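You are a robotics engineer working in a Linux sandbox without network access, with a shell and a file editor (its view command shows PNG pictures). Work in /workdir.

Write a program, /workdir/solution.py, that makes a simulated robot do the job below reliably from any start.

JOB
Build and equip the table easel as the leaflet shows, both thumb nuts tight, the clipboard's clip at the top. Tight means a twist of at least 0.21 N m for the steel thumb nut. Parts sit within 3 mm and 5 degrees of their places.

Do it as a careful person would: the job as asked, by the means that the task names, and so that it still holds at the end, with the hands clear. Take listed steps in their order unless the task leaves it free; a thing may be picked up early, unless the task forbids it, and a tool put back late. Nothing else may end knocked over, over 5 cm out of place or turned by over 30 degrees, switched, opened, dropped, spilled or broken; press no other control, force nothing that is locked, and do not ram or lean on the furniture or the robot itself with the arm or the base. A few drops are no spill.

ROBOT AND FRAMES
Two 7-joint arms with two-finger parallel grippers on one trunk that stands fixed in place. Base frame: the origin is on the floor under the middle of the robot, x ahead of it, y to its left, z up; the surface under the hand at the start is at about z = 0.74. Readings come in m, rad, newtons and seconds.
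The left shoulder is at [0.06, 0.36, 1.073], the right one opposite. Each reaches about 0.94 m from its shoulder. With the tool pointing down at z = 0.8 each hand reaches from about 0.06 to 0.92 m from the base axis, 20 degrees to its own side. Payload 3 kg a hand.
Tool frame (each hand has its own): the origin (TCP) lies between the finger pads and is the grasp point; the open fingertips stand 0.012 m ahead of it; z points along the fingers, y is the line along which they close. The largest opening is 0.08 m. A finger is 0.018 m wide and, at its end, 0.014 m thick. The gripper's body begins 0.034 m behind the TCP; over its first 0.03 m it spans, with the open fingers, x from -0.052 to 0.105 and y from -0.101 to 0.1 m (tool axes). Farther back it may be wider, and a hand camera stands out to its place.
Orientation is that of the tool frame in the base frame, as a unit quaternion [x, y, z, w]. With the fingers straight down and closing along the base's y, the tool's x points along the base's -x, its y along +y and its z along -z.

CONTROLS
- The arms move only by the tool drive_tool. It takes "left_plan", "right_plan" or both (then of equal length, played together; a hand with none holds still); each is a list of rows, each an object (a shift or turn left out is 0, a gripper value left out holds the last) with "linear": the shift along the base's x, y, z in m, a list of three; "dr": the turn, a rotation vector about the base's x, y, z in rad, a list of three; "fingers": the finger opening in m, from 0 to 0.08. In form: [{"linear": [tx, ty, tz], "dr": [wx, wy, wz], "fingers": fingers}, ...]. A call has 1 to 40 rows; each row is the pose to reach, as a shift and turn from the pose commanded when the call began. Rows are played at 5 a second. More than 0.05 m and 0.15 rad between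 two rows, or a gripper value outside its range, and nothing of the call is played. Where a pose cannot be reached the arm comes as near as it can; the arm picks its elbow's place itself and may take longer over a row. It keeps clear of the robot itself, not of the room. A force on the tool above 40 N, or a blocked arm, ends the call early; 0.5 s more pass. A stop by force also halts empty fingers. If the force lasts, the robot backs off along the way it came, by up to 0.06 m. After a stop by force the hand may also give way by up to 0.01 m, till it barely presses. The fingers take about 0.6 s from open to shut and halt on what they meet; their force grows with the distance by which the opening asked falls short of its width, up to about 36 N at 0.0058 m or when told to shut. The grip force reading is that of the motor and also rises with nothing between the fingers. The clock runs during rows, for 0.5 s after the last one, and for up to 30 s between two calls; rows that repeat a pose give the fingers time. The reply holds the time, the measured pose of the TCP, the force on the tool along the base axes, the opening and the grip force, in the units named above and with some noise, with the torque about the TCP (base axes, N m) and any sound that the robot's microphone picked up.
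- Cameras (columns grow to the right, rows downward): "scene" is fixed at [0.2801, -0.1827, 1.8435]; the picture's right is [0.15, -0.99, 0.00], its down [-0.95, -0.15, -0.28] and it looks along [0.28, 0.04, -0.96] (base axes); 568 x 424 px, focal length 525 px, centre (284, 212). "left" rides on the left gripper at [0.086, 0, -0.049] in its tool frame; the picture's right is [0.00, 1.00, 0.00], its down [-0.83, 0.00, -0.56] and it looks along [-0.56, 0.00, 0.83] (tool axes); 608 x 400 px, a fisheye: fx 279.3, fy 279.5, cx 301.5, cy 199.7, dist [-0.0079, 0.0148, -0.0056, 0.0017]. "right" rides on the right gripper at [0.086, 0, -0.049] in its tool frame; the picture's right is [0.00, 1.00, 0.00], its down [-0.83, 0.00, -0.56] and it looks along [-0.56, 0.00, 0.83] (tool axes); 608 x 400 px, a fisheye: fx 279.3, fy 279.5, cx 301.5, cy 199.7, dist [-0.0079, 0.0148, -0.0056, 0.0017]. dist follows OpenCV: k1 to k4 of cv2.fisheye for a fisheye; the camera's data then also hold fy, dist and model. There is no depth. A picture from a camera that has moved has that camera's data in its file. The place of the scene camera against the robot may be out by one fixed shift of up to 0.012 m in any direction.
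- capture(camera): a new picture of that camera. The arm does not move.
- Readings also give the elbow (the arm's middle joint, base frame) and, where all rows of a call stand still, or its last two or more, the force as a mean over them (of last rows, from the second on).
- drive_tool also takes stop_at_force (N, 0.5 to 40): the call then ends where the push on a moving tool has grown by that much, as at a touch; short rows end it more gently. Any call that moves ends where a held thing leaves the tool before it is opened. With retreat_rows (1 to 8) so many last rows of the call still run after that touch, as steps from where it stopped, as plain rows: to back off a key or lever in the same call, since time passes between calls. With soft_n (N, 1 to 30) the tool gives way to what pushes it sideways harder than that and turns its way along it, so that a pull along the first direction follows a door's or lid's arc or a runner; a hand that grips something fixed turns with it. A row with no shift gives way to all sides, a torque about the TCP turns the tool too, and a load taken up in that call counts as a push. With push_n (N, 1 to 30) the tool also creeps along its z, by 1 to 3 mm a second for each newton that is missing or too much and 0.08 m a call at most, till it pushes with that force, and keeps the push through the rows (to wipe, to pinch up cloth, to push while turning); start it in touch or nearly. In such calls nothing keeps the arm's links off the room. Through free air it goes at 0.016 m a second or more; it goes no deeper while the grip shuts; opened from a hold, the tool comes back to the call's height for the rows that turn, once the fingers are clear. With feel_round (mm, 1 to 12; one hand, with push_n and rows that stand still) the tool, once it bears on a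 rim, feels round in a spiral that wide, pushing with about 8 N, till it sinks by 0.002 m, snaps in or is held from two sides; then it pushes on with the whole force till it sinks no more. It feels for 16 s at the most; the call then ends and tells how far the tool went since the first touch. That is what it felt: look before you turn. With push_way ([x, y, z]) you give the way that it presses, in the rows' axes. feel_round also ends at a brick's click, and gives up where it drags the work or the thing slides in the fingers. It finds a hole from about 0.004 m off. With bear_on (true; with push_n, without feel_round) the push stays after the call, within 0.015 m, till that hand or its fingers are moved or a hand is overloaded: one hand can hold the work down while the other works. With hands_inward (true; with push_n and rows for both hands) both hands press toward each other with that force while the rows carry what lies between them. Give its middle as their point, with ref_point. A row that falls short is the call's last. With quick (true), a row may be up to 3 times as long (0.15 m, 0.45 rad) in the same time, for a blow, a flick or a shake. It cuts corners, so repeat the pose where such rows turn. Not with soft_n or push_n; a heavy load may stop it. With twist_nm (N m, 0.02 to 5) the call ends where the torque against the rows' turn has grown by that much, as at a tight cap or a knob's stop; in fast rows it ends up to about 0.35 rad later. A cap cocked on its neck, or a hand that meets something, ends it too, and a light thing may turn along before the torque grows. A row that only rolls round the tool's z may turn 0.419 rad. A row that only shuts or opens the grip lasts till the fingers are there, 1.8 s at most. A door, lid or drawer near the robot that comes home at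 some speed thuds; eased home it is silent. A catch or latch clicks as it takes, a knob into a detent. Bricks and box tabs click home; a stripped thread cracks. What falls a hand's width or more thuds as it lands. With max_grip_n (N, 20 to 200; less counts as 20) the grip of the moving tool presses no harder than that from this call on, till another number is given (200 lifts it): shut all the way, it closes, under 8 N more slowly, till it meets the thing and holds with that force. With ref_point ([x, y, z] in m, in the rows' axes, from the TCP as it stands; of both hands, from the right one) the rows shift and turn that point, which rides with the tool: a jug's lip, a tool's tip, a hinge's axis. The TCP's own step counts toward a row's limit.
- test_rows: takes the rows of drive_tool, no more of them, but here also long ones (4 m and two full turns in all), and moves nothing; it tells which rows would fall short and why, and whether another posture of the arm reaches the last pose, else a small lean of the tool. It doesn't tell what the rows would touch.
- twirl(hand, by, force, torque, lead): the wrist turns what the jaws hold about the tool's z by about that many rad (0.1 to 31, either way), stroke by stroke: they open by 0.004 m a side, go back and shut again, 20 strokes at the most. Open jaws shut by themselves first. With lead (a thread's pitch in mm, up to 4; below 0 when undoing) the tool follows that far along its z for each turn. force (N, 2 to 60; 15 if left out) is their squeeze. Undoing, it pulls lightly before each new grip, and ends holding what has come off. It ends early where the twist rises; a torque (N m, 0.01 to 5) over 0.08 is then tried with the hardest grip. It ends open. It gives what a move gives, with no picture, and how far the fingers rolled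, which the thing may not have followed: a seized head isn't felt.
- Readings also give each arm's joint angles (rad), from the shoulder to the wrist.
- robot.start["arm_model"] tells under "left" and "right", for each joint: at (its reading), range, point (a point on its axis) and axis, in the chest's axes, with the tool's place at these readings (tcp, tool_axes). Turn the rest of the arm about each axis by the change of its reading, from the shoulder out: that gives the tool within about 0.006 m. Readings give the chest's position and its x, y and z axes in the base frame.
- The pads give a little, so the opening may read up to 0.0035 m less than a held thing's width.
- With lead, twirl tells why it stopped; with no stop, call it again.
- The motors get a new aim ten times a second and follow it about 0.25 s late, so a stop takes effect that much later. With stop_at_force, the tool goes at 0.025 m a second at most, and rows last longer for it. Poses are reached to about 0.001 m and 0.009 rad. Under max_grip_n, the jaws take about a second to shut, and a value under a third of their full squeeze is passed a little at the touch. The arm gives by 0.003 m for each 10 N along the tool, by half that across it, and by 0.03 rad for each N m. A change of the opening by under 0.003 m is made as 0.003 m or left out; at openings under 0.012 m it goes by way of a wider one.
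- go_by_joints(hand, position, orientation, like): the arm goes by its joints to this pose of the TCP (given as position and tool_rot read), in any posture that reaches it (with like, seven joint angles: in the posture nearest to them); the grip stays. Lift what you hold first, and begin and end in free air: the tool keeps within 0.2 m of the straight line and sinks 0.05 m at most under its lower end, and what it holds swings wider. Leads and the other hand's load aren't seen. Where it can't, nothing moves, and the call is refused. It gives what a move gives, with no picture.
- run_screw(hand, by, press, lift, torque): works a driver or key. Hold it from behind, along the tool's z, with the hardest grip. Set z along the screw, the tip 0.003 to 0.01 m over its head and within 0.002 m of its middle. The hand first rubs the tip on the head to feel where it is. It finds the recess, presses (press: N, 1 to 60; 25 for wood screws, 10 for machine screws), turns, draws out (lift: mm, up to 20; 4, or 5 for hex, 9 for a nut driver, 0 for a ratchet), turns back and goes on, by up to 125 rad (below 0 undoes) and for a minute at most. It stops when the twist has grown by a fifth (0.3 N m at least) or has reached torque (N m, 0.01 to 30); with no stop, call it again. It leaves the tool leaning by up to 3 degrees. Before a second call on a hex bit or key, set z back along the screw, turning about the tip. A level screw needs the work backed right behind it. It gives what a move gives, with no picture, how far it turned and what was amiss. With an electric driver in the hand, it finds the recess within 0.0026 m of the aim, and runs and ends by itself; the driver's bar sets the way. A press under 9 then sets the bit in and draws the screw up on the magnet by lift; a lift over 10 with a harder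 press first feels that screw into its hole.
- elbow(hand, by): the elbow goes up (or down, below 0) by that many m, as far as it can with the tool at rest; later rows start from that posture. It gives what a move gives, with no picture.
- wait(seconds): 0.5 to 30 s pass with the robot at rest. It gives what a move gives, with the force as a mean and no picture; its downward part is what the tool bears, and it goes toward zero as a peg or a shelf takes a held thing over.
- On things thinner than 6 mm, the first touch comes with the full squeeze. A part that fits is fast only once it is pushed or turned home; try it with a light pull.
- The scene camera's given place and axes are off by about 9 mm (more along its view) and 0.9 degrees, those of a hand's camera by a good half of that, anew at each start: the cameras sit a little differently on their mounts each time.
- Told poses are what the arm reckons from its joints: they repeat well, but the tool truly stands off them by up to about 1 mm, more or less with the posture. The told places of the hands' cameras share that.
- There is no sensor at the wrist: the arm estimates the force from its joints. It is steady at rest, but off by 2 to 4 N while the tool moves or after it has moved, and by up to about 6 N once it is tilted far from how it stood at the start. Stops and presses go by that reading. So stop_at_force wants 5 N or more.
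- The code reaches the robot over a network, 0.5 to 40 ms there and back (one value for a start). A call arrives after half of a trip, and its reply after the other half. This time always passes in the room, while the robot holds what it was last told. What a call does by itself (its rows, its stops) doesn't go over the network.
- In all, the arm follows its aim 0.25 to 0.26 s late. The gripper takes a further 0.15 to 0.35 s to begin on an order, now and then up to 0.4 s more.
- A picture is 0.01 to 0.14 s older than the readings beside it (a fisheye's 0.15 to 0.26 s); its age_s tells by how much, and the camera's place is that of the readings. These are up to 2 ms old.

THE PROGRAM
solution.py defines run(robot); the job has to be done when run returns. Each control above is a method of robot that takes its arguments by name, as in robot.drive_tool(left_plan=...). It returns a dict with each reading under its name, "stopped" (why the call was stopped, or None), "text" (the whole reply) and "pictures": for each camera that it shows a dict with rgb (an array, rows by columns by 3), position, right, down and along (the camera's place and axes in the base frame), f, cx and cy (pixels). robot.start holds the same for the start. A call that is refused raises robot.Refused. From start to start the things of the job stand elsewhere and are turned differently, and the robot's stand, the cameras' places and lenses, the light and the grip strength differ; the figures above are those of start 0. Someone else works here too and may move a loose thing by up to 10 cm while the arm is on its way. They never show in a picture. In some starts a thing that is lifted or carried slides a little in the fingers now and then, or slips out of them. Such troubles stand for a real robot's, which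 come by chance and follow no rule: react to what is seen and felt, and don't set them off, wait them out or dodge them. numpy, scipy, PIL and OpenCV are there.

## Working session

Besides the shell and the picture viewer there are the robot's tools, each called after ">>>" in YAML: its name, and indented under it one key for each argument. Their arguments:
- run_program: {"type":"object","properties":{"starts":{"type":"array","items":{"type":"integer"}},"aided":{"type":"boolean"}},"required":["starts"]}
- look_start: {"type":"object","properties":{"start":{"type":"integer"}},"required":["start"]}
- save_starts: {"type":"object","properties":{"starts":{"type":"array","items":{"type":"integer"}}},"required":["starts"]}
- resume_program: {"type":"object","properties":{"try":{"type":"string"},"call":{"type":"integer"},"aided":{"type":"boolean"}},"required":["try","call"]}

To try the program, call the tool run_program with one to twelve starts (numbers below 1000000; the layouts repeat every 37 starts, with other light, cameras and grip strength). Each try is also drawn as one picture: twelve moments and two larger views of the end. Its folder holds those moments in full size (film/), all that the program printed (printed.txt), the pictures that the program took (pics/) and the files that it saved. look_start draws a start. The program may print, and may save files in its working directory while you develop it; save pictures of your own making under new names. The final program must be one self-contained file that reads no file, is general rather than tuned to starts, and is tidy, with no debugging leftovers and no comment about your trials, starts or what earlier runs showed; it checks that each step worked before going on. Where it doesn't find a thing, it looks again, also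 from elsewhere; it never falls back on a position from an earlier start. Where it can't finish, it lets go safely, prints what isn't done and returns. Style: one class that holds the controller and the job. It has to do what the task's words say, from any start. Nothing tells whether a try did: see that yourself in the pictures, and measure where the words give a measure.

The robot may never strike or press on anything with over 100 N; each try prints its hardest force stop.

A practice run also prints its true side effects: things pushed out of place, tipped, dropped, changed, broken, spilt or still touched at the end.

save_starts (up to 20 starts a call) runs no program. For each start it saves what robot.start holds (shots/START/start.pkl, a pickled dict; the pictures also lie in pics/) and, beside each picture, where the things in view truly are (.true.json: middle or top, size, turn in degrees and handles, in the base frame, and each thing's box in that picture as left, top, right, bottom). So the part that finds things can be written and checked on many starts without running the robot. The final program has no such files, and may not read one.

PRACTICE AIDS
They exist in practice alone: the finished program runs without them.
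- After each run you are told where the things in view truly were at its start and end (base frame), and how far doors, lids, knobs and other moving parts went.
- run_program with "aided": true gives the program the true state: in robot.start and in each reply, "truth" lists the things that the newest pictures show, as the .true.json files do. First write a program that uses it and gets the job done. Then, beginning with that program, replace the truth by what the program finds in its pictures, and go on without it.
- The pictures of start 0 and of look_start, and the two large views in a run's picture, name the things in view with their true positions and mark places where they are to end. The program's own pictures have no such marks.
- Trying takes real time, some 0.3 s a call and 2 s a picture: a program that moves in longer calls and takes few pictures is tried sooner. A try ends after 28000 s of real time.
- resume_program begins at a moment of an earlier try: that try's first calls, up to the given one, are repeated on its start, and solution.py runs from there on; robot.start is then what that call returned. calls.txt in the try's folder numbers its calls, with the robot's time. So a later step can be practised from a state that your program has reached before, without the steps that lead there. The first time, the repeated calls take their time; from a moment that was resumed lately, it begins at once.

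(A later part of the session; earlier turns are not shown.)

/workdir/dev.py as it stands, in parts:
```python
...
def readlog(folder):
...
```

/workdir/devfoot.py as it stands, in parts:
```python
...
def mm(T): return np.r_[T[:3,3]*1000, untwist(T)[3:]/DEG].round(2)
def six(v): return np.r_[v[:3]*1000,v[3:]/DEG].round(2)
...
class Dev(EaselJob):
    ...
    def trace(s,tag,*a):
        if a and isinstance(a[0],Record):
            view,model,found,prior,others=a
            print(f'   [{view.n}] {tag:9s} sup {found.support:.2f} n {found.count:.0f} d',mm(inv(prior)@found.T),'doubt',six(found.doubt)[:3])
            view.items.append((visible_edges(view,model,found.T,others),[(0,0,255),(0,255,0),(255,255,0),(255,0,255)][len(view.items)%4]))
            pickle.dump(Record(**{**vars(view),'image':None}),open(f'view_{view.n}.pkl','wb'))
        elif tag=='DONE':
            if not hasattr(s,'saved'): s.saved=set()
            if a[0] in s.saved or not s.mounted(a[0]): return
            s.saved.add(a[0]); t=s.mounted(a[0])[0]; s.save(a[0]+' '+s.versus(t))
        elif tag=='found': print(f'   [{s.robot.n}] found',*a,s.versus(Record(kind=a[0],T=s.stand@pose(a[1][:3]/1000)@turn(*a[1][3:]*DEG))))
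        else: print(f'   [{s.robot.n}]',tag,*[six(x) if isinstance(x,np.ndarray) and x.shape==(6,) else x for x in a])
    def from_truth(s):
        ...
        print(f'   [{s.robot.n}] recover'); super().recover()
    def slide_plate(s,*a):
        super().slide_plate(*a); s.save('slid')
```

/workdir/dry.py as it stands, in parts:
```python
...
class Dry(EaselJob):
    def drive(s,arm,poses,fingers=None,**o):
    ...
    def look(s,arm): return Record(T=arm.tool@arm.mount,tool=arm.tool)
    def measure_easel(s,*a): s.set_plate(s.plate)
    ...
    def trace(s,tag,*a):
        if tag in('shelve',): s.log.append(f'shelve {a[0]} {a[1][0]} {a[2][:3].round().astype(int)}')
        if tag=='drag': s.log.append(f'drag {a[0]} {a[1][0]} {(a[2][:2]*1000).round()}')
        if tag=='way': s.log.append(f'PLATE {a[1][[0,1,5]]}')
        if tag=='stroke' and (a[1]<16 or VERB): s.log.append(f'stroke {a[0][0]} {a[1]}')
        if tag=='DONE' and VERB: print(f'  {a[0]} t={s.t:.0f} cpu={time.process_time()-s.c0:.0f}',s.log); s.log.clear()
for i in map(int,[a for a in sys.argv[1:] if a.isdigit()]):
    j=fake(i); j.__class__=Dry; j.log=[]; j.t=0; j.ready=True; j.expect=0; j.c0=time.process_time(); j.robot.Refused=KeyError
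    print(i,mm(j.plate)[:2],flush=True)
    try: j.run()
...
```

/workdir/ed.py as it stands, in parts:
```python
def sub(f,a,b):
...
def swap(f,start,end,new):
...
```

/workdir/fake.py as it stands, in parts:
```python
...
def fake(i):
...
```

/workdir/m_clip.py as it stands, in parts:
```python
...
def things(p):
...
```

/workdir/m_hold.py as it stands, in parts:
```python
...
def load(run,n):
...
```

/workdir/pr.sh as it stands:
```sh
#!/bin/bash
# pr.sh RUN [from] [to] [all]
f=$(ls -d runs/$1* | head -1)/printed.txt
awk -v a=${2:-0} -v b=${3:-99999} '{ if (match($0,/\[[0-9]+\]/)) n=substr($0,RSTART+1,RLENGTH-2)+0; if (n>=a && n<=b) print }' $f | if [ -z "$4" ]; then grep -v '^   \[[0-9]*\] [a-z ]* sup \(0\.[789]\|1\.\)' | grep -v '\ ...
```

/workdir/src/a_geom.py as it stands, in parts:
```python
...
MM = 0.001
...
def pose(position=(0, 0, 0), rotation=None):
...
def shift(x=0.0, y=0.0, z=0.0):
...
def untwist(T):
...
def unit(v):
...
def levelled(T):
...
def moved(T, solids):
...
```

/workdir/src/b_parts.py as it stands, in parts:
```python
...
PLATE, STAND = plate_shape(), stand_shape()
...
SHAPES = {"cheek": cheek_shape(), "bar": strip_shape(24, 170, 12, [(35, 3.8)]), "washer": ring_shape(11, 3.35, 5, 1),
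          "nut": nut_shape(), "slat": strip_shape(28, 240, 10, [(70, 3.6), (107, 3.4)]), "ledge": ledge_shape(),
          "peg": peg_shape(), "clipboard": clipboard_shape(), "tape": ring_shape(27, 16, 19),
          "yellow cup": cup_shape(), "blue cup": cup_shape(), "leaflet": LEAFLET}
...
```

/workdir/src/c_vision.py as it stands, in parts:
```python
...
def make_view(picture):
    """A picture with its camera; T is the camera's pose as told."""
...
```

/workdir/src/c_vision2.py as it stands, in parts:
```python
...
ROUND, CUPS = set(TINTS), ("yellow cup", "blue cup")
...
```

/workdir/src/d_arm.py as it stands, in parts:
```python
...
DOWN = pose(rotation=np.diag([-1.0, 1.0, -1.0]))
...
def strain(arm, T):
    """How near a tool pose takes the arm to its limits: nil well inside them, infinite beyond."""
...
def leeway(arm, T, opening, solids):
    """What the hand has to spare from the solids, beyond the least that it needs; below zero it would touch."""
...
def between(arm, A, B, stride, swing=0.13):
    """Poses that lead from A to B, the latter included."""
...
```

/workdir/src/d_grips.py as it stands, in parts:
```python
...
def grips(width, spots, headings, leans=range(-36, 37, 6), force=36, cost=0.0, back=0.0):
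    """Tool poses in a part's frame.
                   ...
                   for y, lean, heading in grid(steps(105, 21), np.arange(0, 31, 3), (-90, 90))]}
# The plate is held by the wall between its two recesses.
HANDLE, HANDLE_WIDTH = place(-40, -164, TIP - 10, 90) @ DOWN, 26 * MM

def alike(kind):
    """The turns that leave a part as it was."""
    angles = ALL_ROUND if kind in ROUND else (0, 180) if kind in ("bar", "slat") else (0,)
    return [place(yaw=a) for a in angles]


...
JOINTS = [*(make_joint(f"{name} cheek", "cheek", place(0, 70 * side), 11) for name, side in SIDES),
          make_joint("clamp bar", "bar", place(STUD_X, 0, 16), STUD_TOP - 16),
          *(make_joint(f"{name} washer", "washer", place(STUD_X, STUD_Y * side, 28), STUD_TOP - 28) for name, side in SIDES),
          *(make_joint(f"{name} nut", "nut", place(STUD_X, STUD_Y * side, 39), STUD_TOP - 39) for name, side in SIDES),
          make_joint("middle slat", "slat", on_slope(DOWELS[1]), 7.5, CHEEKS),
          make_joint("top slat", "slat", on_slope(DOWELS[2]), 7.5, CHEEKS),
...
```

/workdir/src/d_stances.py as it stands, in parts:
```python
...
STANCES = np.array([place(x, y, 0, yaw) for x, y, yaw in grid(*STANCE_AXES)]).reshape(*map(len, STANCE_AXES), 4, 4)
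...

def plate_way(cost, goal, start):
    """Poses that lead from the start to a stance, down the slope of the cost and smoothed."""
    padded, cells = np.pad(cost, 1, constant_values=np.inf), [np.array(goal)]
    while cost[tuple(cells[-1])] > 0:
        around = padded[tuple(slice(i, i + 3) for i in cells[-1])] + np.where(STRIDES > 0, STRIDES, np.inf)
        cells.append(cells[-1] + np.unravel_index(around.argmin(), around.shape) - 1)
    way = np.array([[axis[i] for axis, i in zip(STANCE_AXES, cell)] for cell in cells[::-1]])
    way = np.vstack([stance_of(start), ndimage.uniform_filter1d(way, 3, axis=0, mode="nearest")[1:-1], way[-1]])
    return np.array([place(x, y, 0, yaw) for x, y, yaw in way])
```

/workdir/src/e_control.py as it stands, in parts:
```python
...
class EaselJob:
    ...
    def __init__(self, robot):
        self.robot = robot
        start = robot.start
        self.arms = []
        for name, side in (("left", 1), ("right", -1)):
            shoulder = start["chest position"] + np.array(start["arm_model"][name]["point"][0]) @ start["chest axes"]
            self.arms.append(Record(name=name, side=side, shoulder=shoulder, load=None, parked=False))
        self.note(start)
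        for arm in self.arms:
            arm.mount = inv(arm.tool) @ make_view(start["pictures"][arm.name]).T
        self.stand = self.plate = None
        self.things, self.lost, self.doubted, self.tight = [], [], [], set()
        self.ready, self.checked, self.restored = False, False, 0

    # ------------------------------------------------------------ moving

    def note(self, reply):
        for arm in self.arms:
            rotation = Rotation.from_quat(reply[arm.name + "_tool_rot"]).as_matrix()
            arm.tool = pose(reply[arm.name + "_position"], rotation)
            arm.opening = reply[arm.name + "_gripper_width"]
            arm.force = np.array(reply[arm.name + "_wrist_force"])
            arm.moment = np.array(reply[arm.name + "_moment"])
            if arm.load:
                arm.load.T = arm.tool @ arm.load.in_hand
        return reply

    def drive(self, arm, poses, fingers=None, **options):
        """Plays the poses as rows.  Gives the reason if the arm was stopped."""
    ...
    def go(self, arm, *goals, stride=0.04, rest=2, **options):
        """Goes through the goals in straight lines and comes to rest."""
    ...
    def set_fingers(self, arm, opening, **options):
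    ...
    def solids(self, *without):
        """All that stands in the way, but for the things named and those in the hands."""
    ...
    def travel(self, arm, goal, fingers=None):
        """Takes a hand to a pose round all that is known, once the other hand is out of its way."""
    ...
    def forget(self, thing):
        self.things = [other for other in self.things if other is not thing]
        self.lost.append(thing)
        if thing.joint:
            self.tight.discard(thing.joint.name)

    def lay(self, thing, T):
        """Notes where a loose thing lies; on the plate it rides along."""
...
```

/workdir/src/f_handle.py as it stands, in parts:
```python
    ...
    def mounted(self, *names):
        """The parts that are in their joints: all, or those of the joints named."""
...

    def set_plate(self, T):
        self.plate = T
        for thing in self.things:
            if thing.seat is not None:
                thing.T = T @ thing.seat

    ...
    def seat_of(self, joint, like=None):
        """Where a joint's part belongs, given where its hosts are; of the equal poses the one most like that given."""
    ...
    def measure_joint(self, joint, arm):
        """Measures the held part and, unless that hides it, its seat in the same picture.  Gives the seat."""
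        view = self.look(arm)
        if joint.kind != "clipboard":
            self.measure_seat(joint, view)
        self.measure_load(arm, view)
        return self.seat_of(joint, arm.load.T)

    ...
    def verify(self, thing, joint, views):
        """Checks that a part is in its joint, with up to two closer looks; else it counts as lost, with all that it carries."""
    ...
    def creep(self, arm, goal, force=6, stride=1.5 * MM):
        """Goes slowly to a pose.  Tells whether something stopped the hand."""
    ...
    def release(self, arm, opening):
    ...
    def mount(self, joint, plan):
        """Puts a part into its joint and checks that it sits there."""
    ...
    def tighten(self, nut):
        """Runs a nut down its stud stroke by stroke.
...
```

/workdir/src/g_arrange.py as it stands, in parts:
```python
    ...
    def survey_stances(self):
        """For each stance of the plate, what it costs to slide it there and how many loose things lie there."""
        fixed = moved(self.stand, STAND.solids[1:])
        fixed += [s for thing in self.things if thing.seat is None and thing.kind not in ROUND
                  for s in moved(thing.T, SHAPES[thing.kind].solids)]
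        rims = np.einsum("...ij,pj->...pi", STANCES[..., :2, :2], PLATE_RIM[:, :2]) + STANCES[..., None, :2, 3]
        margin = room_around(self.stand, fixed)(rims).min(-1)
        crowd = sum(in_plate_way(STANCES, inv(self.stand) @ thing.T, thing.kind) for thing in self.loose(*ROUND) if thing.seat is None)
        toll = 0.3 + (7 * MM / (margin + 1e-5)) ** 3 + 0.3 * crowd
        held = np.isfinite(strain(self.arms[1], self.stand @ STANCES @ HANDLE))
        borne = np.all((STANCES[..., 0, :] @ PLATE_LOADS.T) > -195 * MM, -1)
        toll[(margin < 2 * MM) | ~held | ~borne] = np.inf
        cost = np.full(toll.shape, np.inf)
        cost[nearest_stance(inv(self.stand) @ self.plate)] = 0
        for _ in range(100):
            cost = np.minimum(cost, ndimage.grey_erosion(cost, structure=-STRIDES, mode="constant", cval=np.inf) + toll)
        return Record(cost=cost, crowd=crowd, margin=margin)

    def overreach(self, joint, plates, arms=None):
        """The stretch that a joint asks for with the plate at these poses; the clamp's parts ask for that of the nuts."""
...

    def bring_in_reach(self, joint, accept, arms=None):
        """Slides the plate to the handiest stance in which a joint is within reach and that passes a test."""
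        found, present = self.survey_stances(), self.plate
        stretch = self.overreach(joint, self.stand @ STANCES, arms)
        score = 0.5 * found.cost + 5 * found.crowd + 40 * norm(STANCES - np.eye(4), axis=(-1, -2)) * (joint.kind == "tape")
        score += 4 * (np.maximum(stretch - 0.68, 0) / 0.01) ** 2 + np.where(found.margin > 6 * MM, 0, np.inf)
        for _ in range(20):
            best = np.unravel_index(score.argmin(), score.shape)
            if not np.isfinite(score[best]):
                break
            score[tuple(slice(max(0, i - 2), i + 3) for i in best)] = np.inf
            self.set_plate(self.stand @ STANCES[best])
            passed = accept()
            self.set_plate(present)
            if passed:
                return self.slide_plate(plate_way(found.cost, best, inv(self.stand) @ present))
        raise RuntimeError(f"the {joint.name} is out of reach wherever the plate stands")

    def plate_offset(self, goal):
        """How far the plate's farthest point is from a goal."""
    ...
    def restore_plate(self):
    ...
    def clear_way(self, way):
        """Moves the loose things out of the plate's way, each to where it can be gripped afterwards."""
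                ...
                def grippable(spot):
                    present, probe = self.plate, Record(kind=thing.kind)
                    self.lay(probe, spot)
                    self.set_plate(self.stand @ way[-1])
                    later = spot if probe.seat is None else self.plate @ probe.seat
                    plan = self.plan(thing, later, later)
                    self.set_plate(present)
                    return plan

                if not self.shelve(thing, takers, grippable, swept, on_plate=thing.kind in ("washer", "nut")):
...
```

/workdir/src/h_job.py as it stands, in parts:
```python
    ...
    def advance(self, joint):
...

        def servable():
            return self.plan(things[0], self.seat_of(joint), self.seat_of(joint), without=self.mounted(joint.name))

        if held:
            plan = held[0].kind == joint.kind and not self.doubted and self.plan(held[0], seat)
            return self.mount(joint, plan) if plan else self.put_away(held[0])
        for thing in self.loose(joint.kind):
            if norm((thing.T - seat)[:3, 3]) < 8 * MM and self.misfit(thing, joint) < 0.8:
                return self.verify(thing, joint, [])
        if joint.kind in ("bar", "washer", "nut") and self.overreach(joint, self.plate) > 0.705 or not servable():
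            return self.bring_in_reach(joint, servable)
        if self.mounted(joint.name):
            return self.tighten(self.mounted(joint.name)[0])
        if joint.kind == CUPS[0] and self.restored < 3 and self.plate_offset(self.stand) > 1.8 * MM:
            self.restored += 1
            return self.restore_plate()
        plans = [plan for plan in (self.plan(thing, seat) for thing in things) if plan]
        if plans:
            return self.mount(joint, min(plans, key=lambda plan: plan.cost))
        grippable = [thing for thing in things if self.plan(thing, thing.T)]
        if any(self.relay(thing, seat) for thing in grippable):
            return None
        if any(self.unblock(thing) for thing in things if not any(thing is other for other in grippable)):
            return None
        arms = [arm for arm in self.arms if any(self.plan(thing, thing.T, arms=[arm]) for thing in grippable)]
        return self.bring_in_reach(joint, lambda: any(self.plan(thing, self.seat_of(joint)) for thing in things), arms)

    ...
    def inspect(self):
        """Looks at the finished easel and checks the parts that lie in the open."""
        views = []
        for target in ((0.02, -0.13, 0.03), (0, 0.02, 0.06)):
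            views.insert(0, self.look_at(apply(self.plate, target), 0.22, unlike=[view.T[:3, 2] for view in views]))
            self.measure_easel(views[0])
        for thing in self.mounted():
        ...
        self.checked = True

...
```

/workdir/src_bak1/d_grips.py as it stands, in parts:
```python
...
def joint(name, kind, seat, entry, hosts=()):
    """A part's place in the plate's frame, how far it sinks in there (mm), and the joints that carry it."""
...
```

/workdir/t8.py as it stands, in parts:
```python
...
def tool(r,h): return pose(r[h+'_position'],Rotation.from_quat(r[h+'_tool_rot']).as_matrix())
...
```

View /workdir/runs/024_start1/film.png

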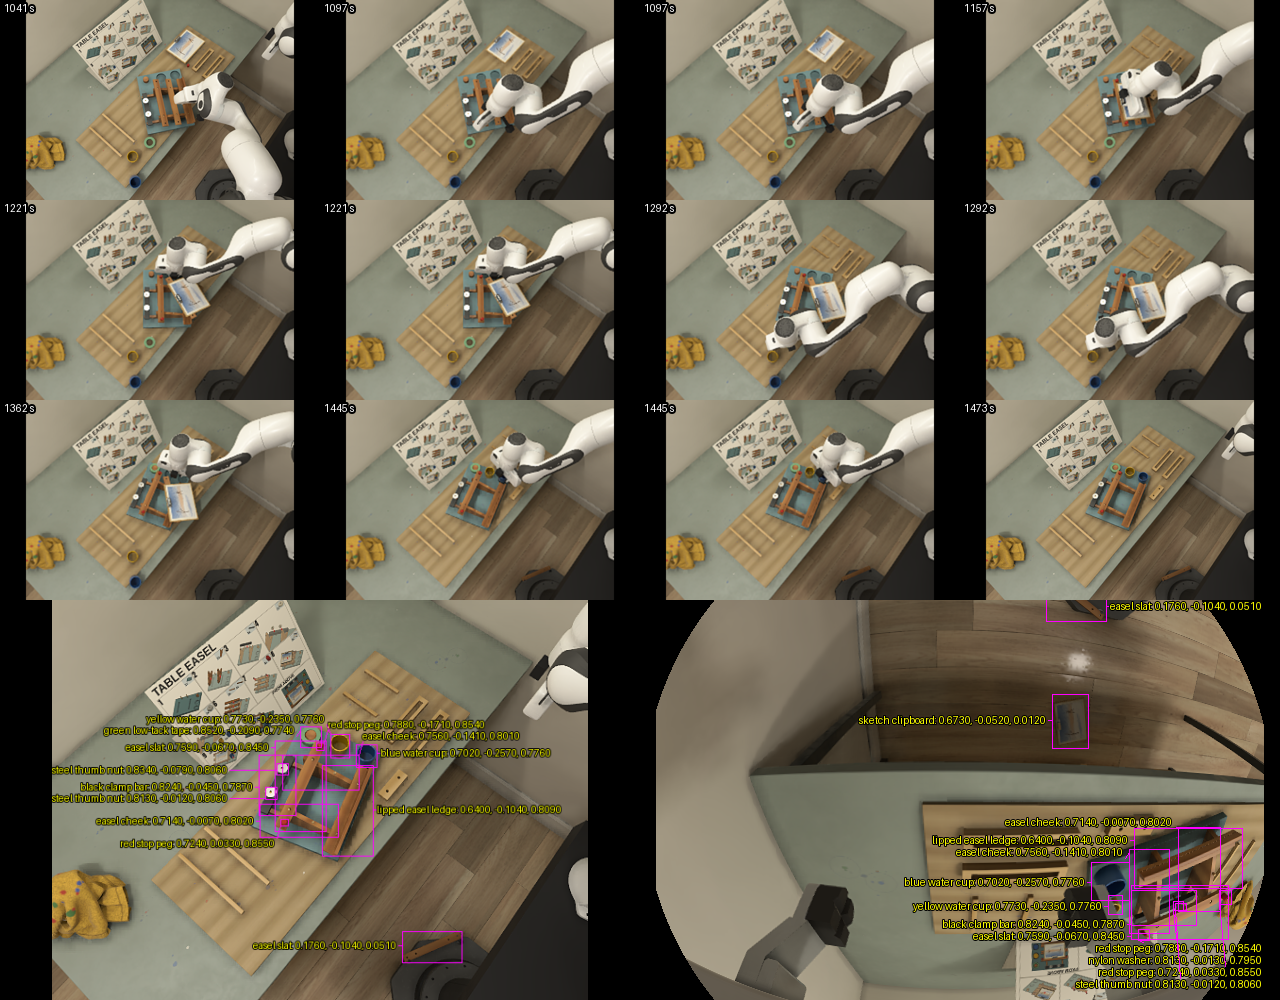

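```bash
cd /workdir && cat v/d2.txt v/d3.txt | cut -c1-260
```

```text
6 [775.  23.]
  left cheek t=28 cpu=5 ['chee:r']
  right cheek t=50 cpu=9 ['chee:r']
  clamp bar t=201 cpu=25 ['PLATE [-100.    5.   45.]', 'shelve peg r [-199  -92  -16]', 'peg:r', 'shelve washer l [-97   9   0]', 'wash:l', 'shelve nut l [-94 -36   0]', 'nut:l', 'shelve nut l [-58  24   0]', 'nut:l', 'bar:l']
  left washer t=223 cpu=28 ['wash:l']
trouble: the right washer is out of reach wherever the plate stands
trouble: the right washer is out of reach wherever the plate stands
trouble: the right washer is out of reach wherever the plate stands
trouble: the right washer is out of reach wherever the plate stands
giving up: a step failed too often
not done: right washer, left nut, right nut, middle slat, top slat, ledge, left peg, right peg, clipboard, tape, yellow cup, blue cup
   t=234 cpu=78 
9 [675. -77.]
  left cheek t=27 cpu=4 ['chee:r']
  right cheek t=49 cpu=8 ['chee:r']
  clamp bar t=74 cpu=12 ['bar:r']
  left washer t=103 cpu=20 ['wash:r']
  right washer t=127 cpu=26 ['wash:r']
  left nut t=379 cpu=35 ['nut:r', 'stroke r 23']
trouble: the left hand has no free way
trouble: the left hand has no free way
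trouble: the left hand has no free way
trouble: the left hand has no free way
giving up: a step failed too often
not done: right nut, middle slat, top slat, ledge, left peg, right peg, clipboard, tape, yellow cup, blue cup
   t=412 cpu=58 PLATE [-75.  -20.   37.5]; nut:l; nut:l; nut:l; nut:l
14 [ 825. -127.]
  left cheek t=29 cpu=5 ['chee:r']
  right cheek t=50 cpu=8 ['chee:r']
  clamp bar t=188 cpu=19 ['PLATE [-120.  -10.   60.]', 'shelve washer r [-97   9   0]', 'wash:r', 'shelve tape r [-179  204  -16]', 'tape:r', 'shelve nut r [-70 -24   0]', 'nut:r', 'shelve nut r [ -94 -108    0]', 'nut:r', 'bar:l']
  left washer t=217 cpu=23 ['wash:r']
  right washer t=250 cpu=29 ['wash:l']
  left nut t=508 cpu=36 ['nut:r', 'stroke r 23']
  right nut t=758 cpu=41 ['nut:r', 'stroke r 23']
  middle slat t=790 cpu=46 ['slat:l']
  top slat t=824 cpu=51 ['drag slat l [-35.   0.]', 'slat:l']
trouble: the left hand has no free way
trouble: the left hand has no free way
trouble: the left hand has no free way
trouble: the left hand has no free way
giving up: a step failed too often
trouble: the left hand has no free way
not done: ledge, left peg, right peg, clipboard, tape, yellow cup, blue cup
   t=852 cpu=63 drag ledge l [-125.    0.]; ledg:l; ledg:l; ledg:l; ledg:l
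```

```bash
cd /workdir && python - <<'E'
from ed import *
swap('d_grips.py','# The plate is held','\n\ndef alike','''# Grips by which the plate is slid: on the wall between its recesses, or on a part that is mounted.
HANDLES = {"plate": grips(24, [(-40, -164, -10)], (-90, 90), range(-30, 31, 10)),
           "cheek": grips(12, [(-55, 0, 18), (10, 0, 42)], (0, 180), range(-30, 31, 10)),
           "ledge": grips(8.5, [(-11.75, y, z) for z in (12, 18) for y in (35, 0, 70, -35)], (-90, 90), range(-30, 31, 10))}
''')
sub('d_stances.py','''def plate_way(''','''def wrenching(way, point):
    """The largest twist that a hand at a point of the plate needs to slide it along a way, for each newton of its friction."""
    centre, spread = np.array([6, -25, 0]) * MM, 0.11
    moves = np.array([untwist(pose(-centre) @ inv(A) @ B @ pose(centre)) for A, B in zip(way, way[1:])])
    forces = unit(moves[:, [0, 1, 5]] * (1, 1, spread))
    return np.abs(spread * forces[:, 2] + np.cross(centre - point, forces * (1, 1, 0))[:, 2]).max()


def plate_way(''')
sub('g_arrange.py','''        held = np.isfinite(strain(self.arms[1], self.stand @ STANCES @ HANDLE))
''','')
sub('g_arrange.py','| ~held ','')
swap('g_arrange.py','    def slide_plate(',None,'''    def handle_for(self, way):
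        """The hand and the grip, in the plate's frame, with which the plate is best slid along a way."""
        holds = [(grip.T, grip) for grip in HANDLES["plate"]]
        holds += [(thing.seat @ grip.T, grip) for thing in self.mounted() for grip in HANDLES.get(thing.kind, ())]
        plates = self.stand @ way
        options = [(grip.cost / 2 + (wrenching(way, T[:3, 3]) / 0.06) ** 2 + strain(arm, plates @ T).max(), arm, T, grip.width + 0.012)
                   for arm in self.arms for T, grip in holds]
        riders = [thing for thing in self.things if thing.seat is not None]
        own = PLATE.solids[1:] + [s for thing in riders for s in moved(thing.seat, SHAPES[thing.kind].solids)]
        others = [s for thing in self.things if thing.seat is None for s in moved(thing.T, SHAPES[thing.kind].solids)]
        for cost, arm, T, opening in sorted(options, key=lambda option: option[0]):
            if np.isfinite(cost) and all(leeway(arm, P @ T @ shift(z=-back), opening, others + moved(P, own)) >= 0
                                         for P in [*plates[::3], plates[-1]] for back in (0, 0.015, 0.035)):
                self.trace("handle", arm.name, mm(T @ DOWN), round(wrenching(way, T[:3, 3]), 3))
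                return arm, T, opening
        raise RuntimeError("the plate can't be taken hold of")

    def slide_plate(self, way, tolerance=4 * MM):
        """Slides the plate along a way, measuring it as it goes."""
        self.trace("way", len(way), mm(way[-1]))
        self.clear_way(way)
        arm, handle, opening = self.handle_for(way)
        goals = list(self.stand @ way)
        self.travel(arm, self.plate @ handle @ shift(z=-0.035), opening)
        self.measure_easel(self.look(arm))
        self.go(arm, self.plate @ handle @ shift(z=-0.02), rest=1)
        try:
            if self.creep(arm, self.plate @ handle, 8, 4 * MM) and norm((arm.tool - self.plate @ handle)[:3, 3]) > 2 * MM:
                raise RuntimeError("the hand met something at the plate")
            self.set_fingers(arm, 0, max_grip_n=200)
            height = arm.tool[2, 3]
            for stage in range(len(goals) // 5 + 6):
                self.measure_easel(self.look(arm))
                self.trace("plate", mm(inv(self.stand) @ self.plate), arm.opening, arm.force, arm.moment)
                ahead = goals[5 * stage + 1:5 * stage + 6]
                if not ahead and self.plate_offset(goals[-1]) < tolerance:
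                    break
                if self.plate_offset(goals[min(5 * stage, len(goals) - 1)]) > 0.025:
                    raise RuntimeError("the plate doesn't follow the hand")
                hold = inv(levelled(self.plate)) @ arm.tool
                tools = [shift(z=height - (goal @ hold)[2, 3]) @ goal @ hold for goal in ahead or goals[-1:]]
                rows = [T for A, B in zip([arm.tool] + tools, tools) for T in between(arm, A, B, 4 * MM, 0.02)]
                self.drive(arm, rows + rows[-1:] * 2)
                self.set_plate(arm.tool @ inv(hold))
        except RuntimeError:
            self.doubt_all()
            raise
        finally:
            self.release(arm, opening)
        self.measure_easel(self.look(arm))
''')
sub('f_handle.py','''    def set_plate(''','''    def doubt_all(self):
        """Marks for a check all parts that merely lie on the easel and aren't covered by the clipboard."""
        covered = ("middle slat", "top slat") if self.mounted("clipboard") else ()
        self.doubted = [thing for thing in self.mounted() if thing.joint.hosts and thing.joint.name not in covered]

    def set_plate(''')
sub('f_handle.py','< 90:','< 120:')
sub('f_handle.py','''        view = self.look(arm)
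        self.measure_easel(view)
        self.verify(thing, joint, [view])
''','''        views = [] if joint.kind == "clipboard" else [self.look(arm)]
        for view in views:
            self.measure_easel(view)
        self.verify(thing, joint, views)
''')
sub('e_control.py','''                arm.load.T = arm.tool @ arm.load.in_hand
''','''                arm.load.T = arm.tool @ arm.load.in_hand
        if "thud" in reply.get("heard", ""):
            self.doubt_all()
''')
sub('e_control.py','''        self.note(start)
        for arm in self.arms:
            arm.mount = inv(arm.tool) @ make_view(start["pictures"][arm.name]).T
        self.stand = self.plate = None
        self.things, self.lost, self.doubted, self.tight = [], [], [], set()
        self.ready, self.checked, self.restored = False, False, 0
''','''        self.stand = self.plate = None
        self.things, self.lost, self.doubted, self.tight = [], [], [], set()
        self.ready, self.checked, self.restored = False, False, 0
        self.note(start)
        for arm in self.arms:
            arm.mount = inv(arm.tool) @ make_view(start["pictures"][arm.name]).T
''')
sub('e_control.py','''        self.lost.append(thing)
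''','''        self.doubted = [other for other in self.doubted if other is not thing]
        self.lost.append(thing)
''')
sub('h_job.py','''        def servable():
            return self.plan(things[0], self.seat_of(joint), self.seat_of(joint), without=self.mounted(joint.name))
''','''        def servable():
            return self.plan(things[0], self.seat_of(joint), self.seat_of(joint), without=self.mounted(joint.name))

        def direct():
            return [plan for plan in (self.plan(thing, self.seat_of(joint)) for thing in things) if plan]
''')
swap('h_job.py','''        if joint.kind in ("bar", "washer", "nut") and''','''        grippable =''','''        if joint.kind in ("tape", CUPS[0]) and self.restored < 3 and self.plate_offset(self.stand) > 2.5 * MM:
            if joint.kind != "tape" or self.supposing(self.stand, servable):
                self.restored += 1
                return self.restore_plate()
        if joint.kind in ("bar", "washer", "nut") and self.overreach(joint, self.plate) > 0.705 or not servable():
            return self.bring_in_reach(joint, servable)
        if self.mounted(joint.name):
            return self.tighten(self.mounted(joint.name)[0])
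        plans = direct()
        if plans:
            return self.mount(joint, min(plans, key=lambda plan: plan.cost))
''')
sub('h_job.py','''lambda: any(self.plan(thing, self.seat_of(joint)) for thing in things), arms)''','direct, arms)')
sub('h_job.py','(0, 0.02, 0.06)','(-0.02, 0.02, 0.08)')
sub('g_arrange.py','''    def bring_in_reach(''','''    def supposing(self, plate, test):
        """The result of a test with the plate standing at a pose."""
        present = self.plate
        self.set_plate(plate)
        result = test()
        self.set_plate(present)
        return result

    def bring_in_reach(''')
sub('g_arrange.py','''            self.set_plate(self.stand @ STANCES[best])
            passed = accept()
            self.set_plate(present)
            if passed:
                return self.slide_plate(plate_way(found.cost, best, inv(self.stand) @ present))
''','''            if self.supposing(self.stand @ STANCES[best], accept):
                return self.slide_plate(plate_way(found.cost, best, inv(self.stand) @ self.plate))
''')
sub('g_arrange.py','found, present = self.survey_stances(), self.plate','found = self.survey_stances()')
sub('g_arrange.py','''                    present, probe = self.plate, Record(kind=thing.kind)
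                    self.lay(probe, spot)
                    self.set_plate(self.stand @ way[-1])
                    later = spot if probe.seat is None else self.plate @ probe.seat
                    plan = self.plan(thing, later, later)
                    self.set_plate(present)
                    return plan
''','''                    probe = Record(kind=thing.kind)
                    self.lay(probe, spot)
                    later = spot if probe.seat is None else self.stand @ way[-1] @ probe.seat
                    return self.supposing(self.stand @ way[-1], lambda: self.plan(thing, later, later))
''')
s=open('dry.py').read()
s=s.replace("        if tag=='way':","        if tag=='handle': s.log.append(f'by {a[0][0]} {a[1][:3].round().astype(int)} {a[2]}')\n        if tag=='DONE' and s.mounted(a[0]): pickle.dump({k:v for k,v in s.__dict__.items() if k!='robot'},open(f'/workdir/v/dry_{s.i}.pkl','wb'))\n        if tag=='way':")
s=s.replace("for i in map(int","def dry(i,resume=False):\n    j=fake(i); j.__class__=Dry; j.log=[]; j.t=0; j.ready=True; j.expect=0; j.robot.Refused=KeyError; j.i=i\n    if resume:\n        j.__dict__.update(pickle.load(open(f'/workdir/v/dry_{i}.pkl','rb')))\n        for t in j.things:\n            if t.joint: t.joint=next(x for x in JOINTS if x.name==t.joint.name)\n    j.c0=time.process_time(); return j\nfor i in map(int")
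s=s.replace("    j=fake(i); j.__class__=Dry; j.log=[]; j.t=0; j.ready=True; j.expect=0; j.c0=time.process_time(); j.robot.Refused=KeyError\n","    j=dry(i,'-r' in sys.argv)\n")
open('dry.py','w').write(s)
s=open('devfoot.py').read()
s=s.replace("        else: print(f'   [{s.robot.n}]',tag,*[six(x) if isinstance(x,np.ndarray) and x.shape==(6,) else x for x in a])","        else: print(f'   [{s.robot.n}]',tag,*[six(x) if isinstance(x,np.ndarray) and x.shape==(6,) and tag in('error','after','seated','sits','step','felt') else x for x in a])")
open('devfoot.py','w').write(s)
E
python build.py devfoot.py x1.py runs/024_start1/state_566.pkl;  (python dry.py -v 6 9 > v/d2.txt 2>&1 &) ; (python dry.py -v 14 16 > v/d3.txt 2>&1 &)
```

```text
2078 lines
```

>>> resume_program:
  try: "024_start1"
  call: 566
  aided: true

```text
start 1: the program ran to its end; ended at 1440 s after 145 calls; force stops 0; side effects: none; picture: runs/025_start1/film.png
truly, at the start (base frame, m): black clamp bar middle [0.695, 0.2, 0.765], turned -90.0 degrees; lipped easel ledge middle [0.88, 0.2, 0.773], turned -90.0 degrees; easel cheek middle [0.69, -0.435, 0.802], turned 180.0 degrees; easel slat middle [0.755, 0.2, 0.764], turned -90.0 degrees; red stop peg middle [0.637, -0.247, 0.763], turned -17.0 degrees; nylon washer middle [0.619, -0.023, 0.751], turned -160.0 degrees; blue water cup middle [0.552, 0.284, 0.769], turned 15.0 degrees; easel cheek middle [0.62, -0.435, 0.802], turned 180.0 degrees; easel slat middle [0.816, 0.2, 0.764], turned -90.0 degrees; red stop peg middle [0.729, -0.34, 0.763], turned -101.0 degrees; nylon washer middle [0.728, 0.181, 0.751], turned 136.0 degrees; yellow water cup middle [0.629, 0.211, 0.772], turned -5.0 degrees; green low-tack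 tape middle [0.615, 0.11, 0.758], turned -90.0 degrees; sketch clipboard middle [0.82, -0.435, 0.771], turned -90.0 degrees; steel thumb nut middle [0.605, -0.085, 0.757], turned -90.0 degrees; steel thumb nut middle [0.555, -0.221, 0.75], turned -60.0 degrees
truly, at the end (base frame, m): black clamp bar middle [0.868, -0.083, 0.787], turned -91.0 degrees; lipped easel ledge middle [0.676, -0.082, 0.81], turned -91.0 degrees; easel cheek middle [0.776, -0.013, 0.802], turned -91.0 degrees; easel slat middle [0.738, -0.083, 0.823], turned -91.0 degrees; red stop peg middle [0.794, -0.19, 0.855], turned -48.0 degrees; nylon washer middle [0.868, -0.049, 0.795], turned -125.0 degrees; blue water cup middle [0.655, -0.307, 0.772], turned 28.0 degrees; easel cheek middle [0.774, -0.153, 0.801], turned -91.0 degrees; easel slat middle [0.8, -0.083, 0.845], turned -91.0 degrees; red stop peg middle [0.798, 0.023, 0.855], turned -105.0 degrees; nylon washer middle [0.868, -0.118, 0.795], turned -134.0 degrees; yellow water cup middle [0.761, -0.247, 0.776], turned 21.0 degrees; green low-tack tape middle [0.843, -0.248, 0.774], turned -76.0 degrees; sketch clipboard middle [0.732, -0.085, 0.839], turned -91.0 degrees; steel thumb nut middle [0.868, -0.049, 0.806], turned -163.0 degrees; steel thumb nut middle [0.868, -0.119, 0.806], turned -48.0 degrees
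   0.17  -0.65  -4.03] doubt [0.16 0.16 0.16]
trouble: the easel isn't seen where it was
   [670] recover
   [672] load      sup 0.82 n 82 d [-0.35 -0.08 -0.65  0.91 -0.2  -0.13] doubt [0.36 0.05 0.18]
   [674] easel     sup 0.30 n 144 d [32.9  -9.21 -2.31 -0.21 -0.55 -5.75] doubt [0.14 0.16 0.16]
trouble: the easel isn't seen where it was
   [674] recover
   [676] load      sup 0.79 n 79 d [ 0.03  0.   -0.01  0.06 -0.03 -0.01] doubt [0.2  0.05 0.09]
   [678] easel     sup 0.25 n 115 d [ 33.22 -16.52  -0.95   0.19  -0.51  -6.26] doubt [0.16 0.18 0.17]
trouble: the easel isn't seen where it was
   [678] recover
   [680] load      sup 0.79 n 79 d [ 0.04 -0.01 -0.01 -0.01  0.02  0.  ] doubt [0.2  0.05 0.09]
   [682] easel     sup 0.26 n 139 d [ 31.61 -10.22  -1.27  -0.37  -0.4   -7.27] doubt [0.15 0.18 0.15]
trouble: the easel isn't seen where it was
   [682] recover
   [684] load      sup 0.81 n 81 d [ 0.01  0.01 -0.   -0.03 -0.03  0.01] doubt [0.2  0.05 0.09]
   [686] easel     sup 0.28 n 130 d [ 32.19 -10.09  -2.52  -0.15  -0.83  -5.58] doubt [0.14 0.17 0.16]
trouble: the easel isn't seen where it was
   [686] recover
   [688] load      sup 0.81 n 81 d [ 0.    0.   -0.    0.06 -0.02 -0.01] doubt [0.2  0.05 0.09]
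   [690] easel     sup 0.27 n 124 d [ 30.45 -11.83  -1.73   0.1   -0.89  -5.08] doubt [0.15 0.15 0.17]
trouble: the easel isn't seen where it was
   [690] recover
   [692] load      sup 0.81 n 81 d [ 0.01  0.01 -0.01  0.    0.03  0.  ] doubt [0.2  0.05 0.09]
   [694] easel     sup 0.30 n 135 d [ 26.13 -14.71  -1.17   0.22  -0.7   -3.24] doubt [0.16 0.17 0.17]
trouble: the easel isn't seen where it was
   [694] recover
   [696] load      sup 0.82 n 82 d [ 0.03 -0.01  0.   -0.02  0.02  0.  ] doubt [0.2  0.05 0.09]
   [698] easel     sup 0.27 n 124 d [ 28.82 -15.53  -0.91   0.28  -0.68  -4.43] doubt [0.15 0.17 0.18]
trouble: the easel isn't seen where it was
giving up: a step failed too often
   [698] recover
   [700] load      sup 0.79 n 79 d [-0.02  0.   -0.    0.02 -0.05 -0.01] doubt [0.2  0.05 0.09]
   [701] recover
   [703] load      sup 0.81 n 81 d [-0.02 -0.    0.   -0.03 -0.04  0.01] doubt [0.2  0.05 0.09]
   [703] shelve blue cup right [-121.08 -230.08  -16.      0.      0.     -0.  ] [  -0.16   -0.74   35.87   -7.22   -5.82 -104.81]
   [705] load      sup 0.79 n 79 d [ 0.01 -0.   -0.02  0.    0.01 -0.  ] doubt [0.2  0.05 0.09]
   [710] blue cup  sup 0.87 n 104 d [-0.78 -0.84  0.77 -0.02  0.19  0.  ] doubt [0.14 0.34 0.25]
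not done: blue cup
```

```bash
cd /workdir && ./pr.sh 025 0 672 all | grep -v 'sits\|\] error' | grep -v 'load *sup 0.[789]' | cut -c1-140 | head -90; cat v/d2.txt v/d3.txt | cut -c1-260 | grep -v 'cheek t'
```

```text
 [566] way 23 [0. 0. 0. 0. 0. 0.]
 [566] handle left [-106. 69.97 57.1 23.44 -7.81 -87.55] 0.109
 [569] easel sup 0.57 n 334 d [ 1.21 -0. 0.24 -0.09 -0.18 0.13] 
 [573] easel sup 0.58 n 270 d [-0.06 0.16 0.23 0.03 -0.14 -0.04] 
 [573] plate [-108.1 -9.63 0.85 0.05 -0.37 52.36] 0.0083 [-0.3 -0.3 1.1] [ 0.13 -0.01 0.11]
 [575] easel sup 0.56 n 252 d [ 1.76 5.34 -1.72 0.39 0.14 2.4 ] 
 [575] plate [-87.26 8.14 0.06 0.08 -0.03 43.56] 0.0086 [-1.4 0.5 -0.6] [-0.17 -0.16 0.6 ]
 [577] easel sup 0.52 n 245 d [ 6.12 9.67 0.13 0.4 -0.07 4.78] 
 [577] plate [-59.49 10.23 0.27 0.18 0.11 32.27] 0.0101 [-3.8 -0.3 1.6] [-0.13 -0.21 0.94]
trouble: the plate doesn't follow the hand
 [579] recover
 [582] easel sup 0.56 n 437 d [-0.76 -0.14 -0.55 -0.14 -0.11 -0.14] 
 [582] ledge sup 0.80 n 114 d [-0.39 -1.08 -0.46 -0.2 0.91 -0.28] 
 [584] easel sup 0.61 n 647 d [-0.13 0.41 -0.06 -0.05 -0.03 0.11] 
 [584] peg sup 0.86 n 32 d [-2.71 -0.02 1. 0.52 -0.25 -0. ] 
 [587] easel sup 0.58 n 393 d [-1.52 -0.43 1.35 0.37 -0.02 0.18] 
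 [587] peg sup 0.85 n 34 d [-0.62 -0.57 0.04 -0.54 -0.47 -0. ] 
 [589] easel sup 0.60 n 542 d [ 1.1 -0.39 0.37 0.05 0.25 -0.32] 
 [589] clipboard sup 0.87 n 220 d [ 0.53 -1.82 0.13 -0.5 -0.04 -0.76] 
 [589] way 14 [0. 0. 0. 0. 0. 0.]
 [589] handle left [-105.92 69.98 57.13 23.47 -7.82 -87.58] 0.104
 [592] easel sup 0.50 n 290 d [ 0.03 0.32 -1.4 -0.13 0.13 -0.01] 
trouble: the easel isn't seen where it was
 [592] recover
 [593] way 14 [0. 0. 0. 0. 0. 0.]
 [593] handle left [-105.92 69.98 57.13 23.47 -7.82 -87.58] 0.104
 [595] easel sup 0.52 n 315 d [ 0.13 0.17 -1.05 -0.13 0.09 -0.01] 
 [599] easel sup 0.60 n 265 d [ 0.76 0.45 -1.32 0.23 -0.33 0.18] 
 [599] plate [-59.89 10.07 -1. 0.55 0.06 32.28] 0.0083 [0.5 1.6 0.3] [-0.23 0.02 0.09]
 [601] easel sup 0.54 n 252 d [ 3.31 5.73 -0.3 0.69 -0.21 3.07] 
 [601] plate [-38.85 19.59 -0.42 0.38 -0.13 24.38] 0.0086 [-2.3 -0.3 -0.4] [-0.38 -0.42 0.58]
trouble: the plate doesn't follow the hand
 [603] recover
 [606] easel sup 0.53 n 421 d [-0.49 0.03 -0.04 -0. 0.29 -0.18] 
 [606] ledge sup 0.82 n 116 d [-0.06 -0.36 0.34 0.06 0.89 -0.21] 
 [608] easel sup 0.62 n 640 d [ 0.02 0.1 -0.3 -0.2 -0.16 0.15] 
 [608] peg sup 0.92 n 34 d [-0.67 -0.97 0.56 0.56 -0.06 -0. ] 
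 [611] easel sup 0.62 n 424 d [-1.23 -0.58 1.13 0.11 -0.16 -0.04] 
 [611] peg sup 0.90 n 36 d [-0.48 -0.37 0.04 -0.49 -0.61 0. ] 
 [613] easel sup 0.61 n 550 d [ 0.55 -0.63 0.92 0.48 0.3 -0.16] 
 [613] clipboard sup 0.89 n 227 d [ 0.39 -1.02 -0.21 -0.77 0.02 -0.64] 
 [613] way 11 [-40. 5. 0. 0. 0. 0.]
 [613] handle right [ -40. -164. 4.64 15.69 -15.69 89. ] 0.081
 [615] easel sup 0.71 n 507 d [-0.46 1.84 -0.06 -0.75 0.03 0.22] 
 [619] easel sup 0.77 n 270 d [ 0.84 1.73 -0.29 -0.04 -0.12 -0.25] 
 [619] plate [-40.58 21.55 0.96 -0.05 -0.04 24.13] 0.0241 [-0.7 -0.9 1.4] [-0.09 -0.46 -0.2 ]
 [621] easel sup 0.81 n 276 d [-5.47 1.52 -1.43 -0.4 0.43 1.89] 
 [621] plate [-51.62 20.74 0.67 -0.18 -0.12 16.01] 0.0245 [-0.9 -1.5 0.4] [ 0.08 -0.06 0.8 ]
 [623] easel sup 0.83 n 250 d [-11.74 3.36 0.85 0.09 -0.43 4.06] 
 [623] plate [-50.83 9. 0.72 -0.18 -0.07 4.12] 0.0259 [0.9 0.5 4. ] [0.18 0.11 1.22]
 [625] easel sup 0.81 n 242 d [-0.9 0.18 -0.47 -0.29 0.04 0.3 ] 
 [625] plate [-41.14 4.1 0.44 -0.19 -0.12 0.11] 0.0259 [-2.5 -0.5 5.7] [0.03 0.25 1.05]
 [628] easel sup 0.66 n 365 d [-0.65 -0.74 0.59 0.04 0.19 0.23] 
== [628] t=1302 cpu=26 slid
 [628] recover
 [631] tape sup 0.97 n 74 d [-0.43 0.41 0.74 0. -0.11 0. ] 
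 [638] easel sup 0.76 n 249 d [ 0.75 0.52 0.92 0.49 0.09 -0.14] 
 [639] after [-0.13 -0.2 0.16 -0.35 0.08 0. ] [ 0.2 -1.3 3.6]
 [640] easel sup 0.88 n 167 d [-0.12 0.2 -1.4 -0.39 -0.25 -0.08] 
 [640] seated [ 0.19 -0.46 0.11 0.16 0.24 -0. ]
 [643] easel sup 0.78 n 363 d [0.03 0.12 0.6 0.14 0.07 0.08] 
 [643] tape sup 0.95 n 52 d [-0.01 -0.64 0.05 -0.03 -0.18 -0. ] 
== [643] t=1335 cpu=32 tape TRUE d=[-0.1 1.8 0.3] tilt 0 vs 0
 [645] yellow cup sup 0.90 n 108 d [ 0.7 0.49 0.75 -0.26 0.15 0. ] 
 [652] easel sup 0.53 n 280 d [-0.15 -0.79 0.11 -0.16 0.13 0.08] 
 [654] easel sup 0.64 n 328 d [ 0.27 0.17 -0.39 -0.03 -0. -0.02] 
 [656] easel sup 0.66 n 331 d [-0.07 -0.03 0.18 -0.04 0.01 -0.09] 
 [657] after [ 0.18 -0.46 0.19 -0.03 -0.03 -0. ] [-1.3 -1. 2.3]
 [658] easel sup 0.68 n 286 d [ 0.2 -0.04 0.06 0.08 -0.06 0.01] 
 [658] seated [-0.1 -0.41 0.38 -0.1 0.16 0. ]
 [661] easel sup 0.66 n 428 d [-0.15 0.06 0.36 0.13 0.11 0.06] 
 [661] yellow cup sup 0.98 n 110 d [ 0.58 -0.24 -0.27 0.08 -0.3 -0. ] 
== [661] t=1372 cpu=40 yellow cup TRUE d=[0.2 0.9 0.2] tilt 0 vs 0
 [663] blue cup sup 0.96 n 116 d [ 2.07 -0.49 0.84 0.12 -1.58 0. ] 
 [670] easel sup 0.29 n 137 d [ 27.64 -15.36 -1.02 0.17 -0.65 -4.03] 
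trouble: the easel isn't seen where it was
 [670] recover
6 [775.  23.]
  clamp bar t=186 cpu=23 ['PLATE [-100.    5.   45.]', 'shelve peg r [-199  -92  -16]', 'peg:r', 'shelve washer l [-97   9   0]', 'wash:l', 'shelve nut l [-94 -36   0]', 'nut:l', 'shelve nut l [-58  24   0]', 'nut:l', 'by l [10 70 56] 0.095', 'bar:l']
  left washer t=208 cpu=27 ['wash:l']
trouble: the right washer is out of reach wherever the plate stands
trouble: the right washer is out of reach wherever the plate stands
trouble: the right washer is out of reach wherever the plate stands
trouble: the right washer is out of reach wherever the plate stands
giving up: a step failed too often
not done: right washer, left nut, right nut, middle slat, top slat, ledge, left peg, right peg, clipboard, tape, yellow cup, blue cup
   t=221 cpu=78 
9 [675. -77.]
  clamp bar t=74 cpu=12 ['bar:r']
  left washer t=103 cpu=21 ['wash:r']
  right washer t=127 cpu=28 ['wash:r']
  left nut t=379 cpu=36 ['nut:r', 'stroke r 23']
trouble: the left hand has no free way
trouble: the left hand has no free way
trouble: the left hand has no free way
trouble: the left hand has no free way
giving up: a step failed too often
trouble: there is no place for the nut
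trouble: the left hand has no free way
not done: right nut, middle slat, top slat, ledge, left peg, right peg, clipboard, tape, yellow cup, blue cup
   t=430 cpu=148 PLATE [-75.  -20.   37.5]; by l [10 70 54] 0.052; nut:l
14 [ 825. -127.]
  clamp bar t=185 cpu=20 ['PLATE [-120.  -10.   60.]', 'shelve washer r [-97   9   0]', 'wash:r', 'shelve tape r [-179  204  -16]', 'tape:r', 'shelve nut r [-70 -24   0]', 'nut:r', 'shelve nut r [ -94 -108    0]', 'nut:r', 'by r [10 70 57] 0.062', 'bar:l']
  left washer t=213 cpu=25 ['wash:r']
  right washer t=245 cpu=31 ['wash:l']
  left nut t=500 cpu=37 ['nut:r', 'stroke r 23']
  right nut t=751 cpu=42 ['nut:r', 'stroke r 23']
  middle slat t=783 cpu=47 ['slat:l']
  top slat t=817 cpu=52 ['drag slat l [-35.   0.]', 'slat:l']
trouble: the left hand has no free way
trouble: the left hand has no free way
trouble: the left hand has no free way
trouble: the left hand has no free way
giving up: a step failed too often
trouble: the left hand has no free way
not done: ledge, left peg, right peg, clipboard, tape, yellow cup, blue cup
   t=845 cpu=64 drag ledge l [-125.    0.]; ledg:l; ledg:l; ledg:l; ledg:l
16 [725. -77.]
  clamp bar t=163 cpu=21 ['PLATE [-50. -25.  25.]', 'shelve peg r [-127 -224  -16]', 'peg:r', 'shelve washer r [-97   9   0]', 'wash:r', 'shelve nut r [-34 -12   0]', 'nut:r', 'by l [10 70 56] 0.027', 'bar:l']
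  left washer t=195 cpu=26 ['wash:r']
  right washer t=216 cpu=31 ['wash:r']
  left nut t=464 cpu=36 ['nut:r', 'stroke r 23']
  right nut t=716 cpu=44 ['nut:r', 'stroke r 23']
  middle slat t=746 cpu=49 ['slat:l']
  top slat t=767 cpu=52 ['slat:l']
  ledge t=789 cpu=57 ['ledg:l']
  left peg t=815 cpu=62 ['peg:r']
trouble: the right peg is out of reach wherever the plate stands
trouble: the right peg is out of reach wherever the plate stands
trouble: the right peg is out of reach wherever the plate stands
trouble: the right peg is out of reach wherever the plate stands
giving up: a step failed too often
not done: right peg, clipboard, tape, yellow cup, blue cup
   t=827 cpu=74 
```

```bash
cd /workdir && python tr.py 025 ledge 625 700; cat > lg.py <<'E'
# lg.py RUN from to: calls with end poses
from dev import *
import sys
f=glob.glob(f'runs/{sys.argv[1]}*')[0]; a,b=(int(x) for x in sys.argv[2:4]); L=readlog(f)
off=min([int(x.split('_')[-1][:-4]) for x in glob.glob(f+'/view_*.pkl')])-[i for i,(n,kw,r) in enumerate(L) if n=='capture'][0]
for i,(n,kw,r) in enumerate(L):
    if a<=i+off<=b and n=='drive_tool':
        for h in('left','right'):
            if h+'_plan' in kw:
                R=Rotation.from_quat(r[h+'_tool_rot']).as_matrix()
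                print(i+off,h,len(kw[h+'_plan']),(np.array(r[h+'_position'])*1000).round().astype(int),'axis',R[:,2],'cam',R[:2,0],'el',(np.array(r[h+'_elbow'])*1000).round().astype(int),'F',r[h+'_wrist_force'],r[h+'_gripper_width'],(r['stopped'] or '')[:60],r.get('heard',''))
    elif a<=i+off<=b: print(i+off,n)
E
python lg.py 025 660 670; python sv.py 025 661 663 668 670 s=1 c=2
```

```text
625 lipped easel ledge [0.644, -0.075, 0.809] -90.0 20
670 lipped easel ledge [0.676, -0.082, 0.81] -91.0 20
660 right 6 [ 732 -243  824] axis [ 0.03  0.19 -0.98] cam [-0.26 -0.95] el [ 336 -436 1230] F [-1.4, -0.3, -0.3] 0.0644  
661 capture
662 right 25 [536 280 815] axis [ 0.35  0.14 -0.93] cam [-0.2  -0.96] el [ 283 -140 1166] F [-0.3, -1.4, 0.7] 0.0644  
663 capture
664 right 2 [537 281 809] axis [ 0.33  0.13 -0.93] cam [-0.2  -0.96] el [ 285 -139 1159] F [0.0, -0.8, 0.6] 0.0644  
665 right 8 [546 286 782] axis [ 0.33  0.14 -0.94] cam [-0.2  -0.96] el [ 287 -132 1131] F [-0.9, -0.9, 0.8] 0.0644  
666 right 3 [546 286 782] axis [ 0.33  0.14 -0.94] cam [-0.2  -0.96] el [ 287 -132 1131] F [-1.2, -0.9, 0.6] 0.0497  
667 right 7 [542 285 799] axis [ 0.33  0.14 -0.94] cam [-0.2  -0.96] el [ 285 -135 1146] F [-1.5, -0.2, -0.7] 0.0497  
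668 capture
669 right 33 [ 657 -236  809] axis [ 0.01  0.15 -0.99] cam [ 0.01 -0.99] el [ 313 -447 1261] F [-1.2, -0.7, 0.0] 0.0497  
670 capture
```

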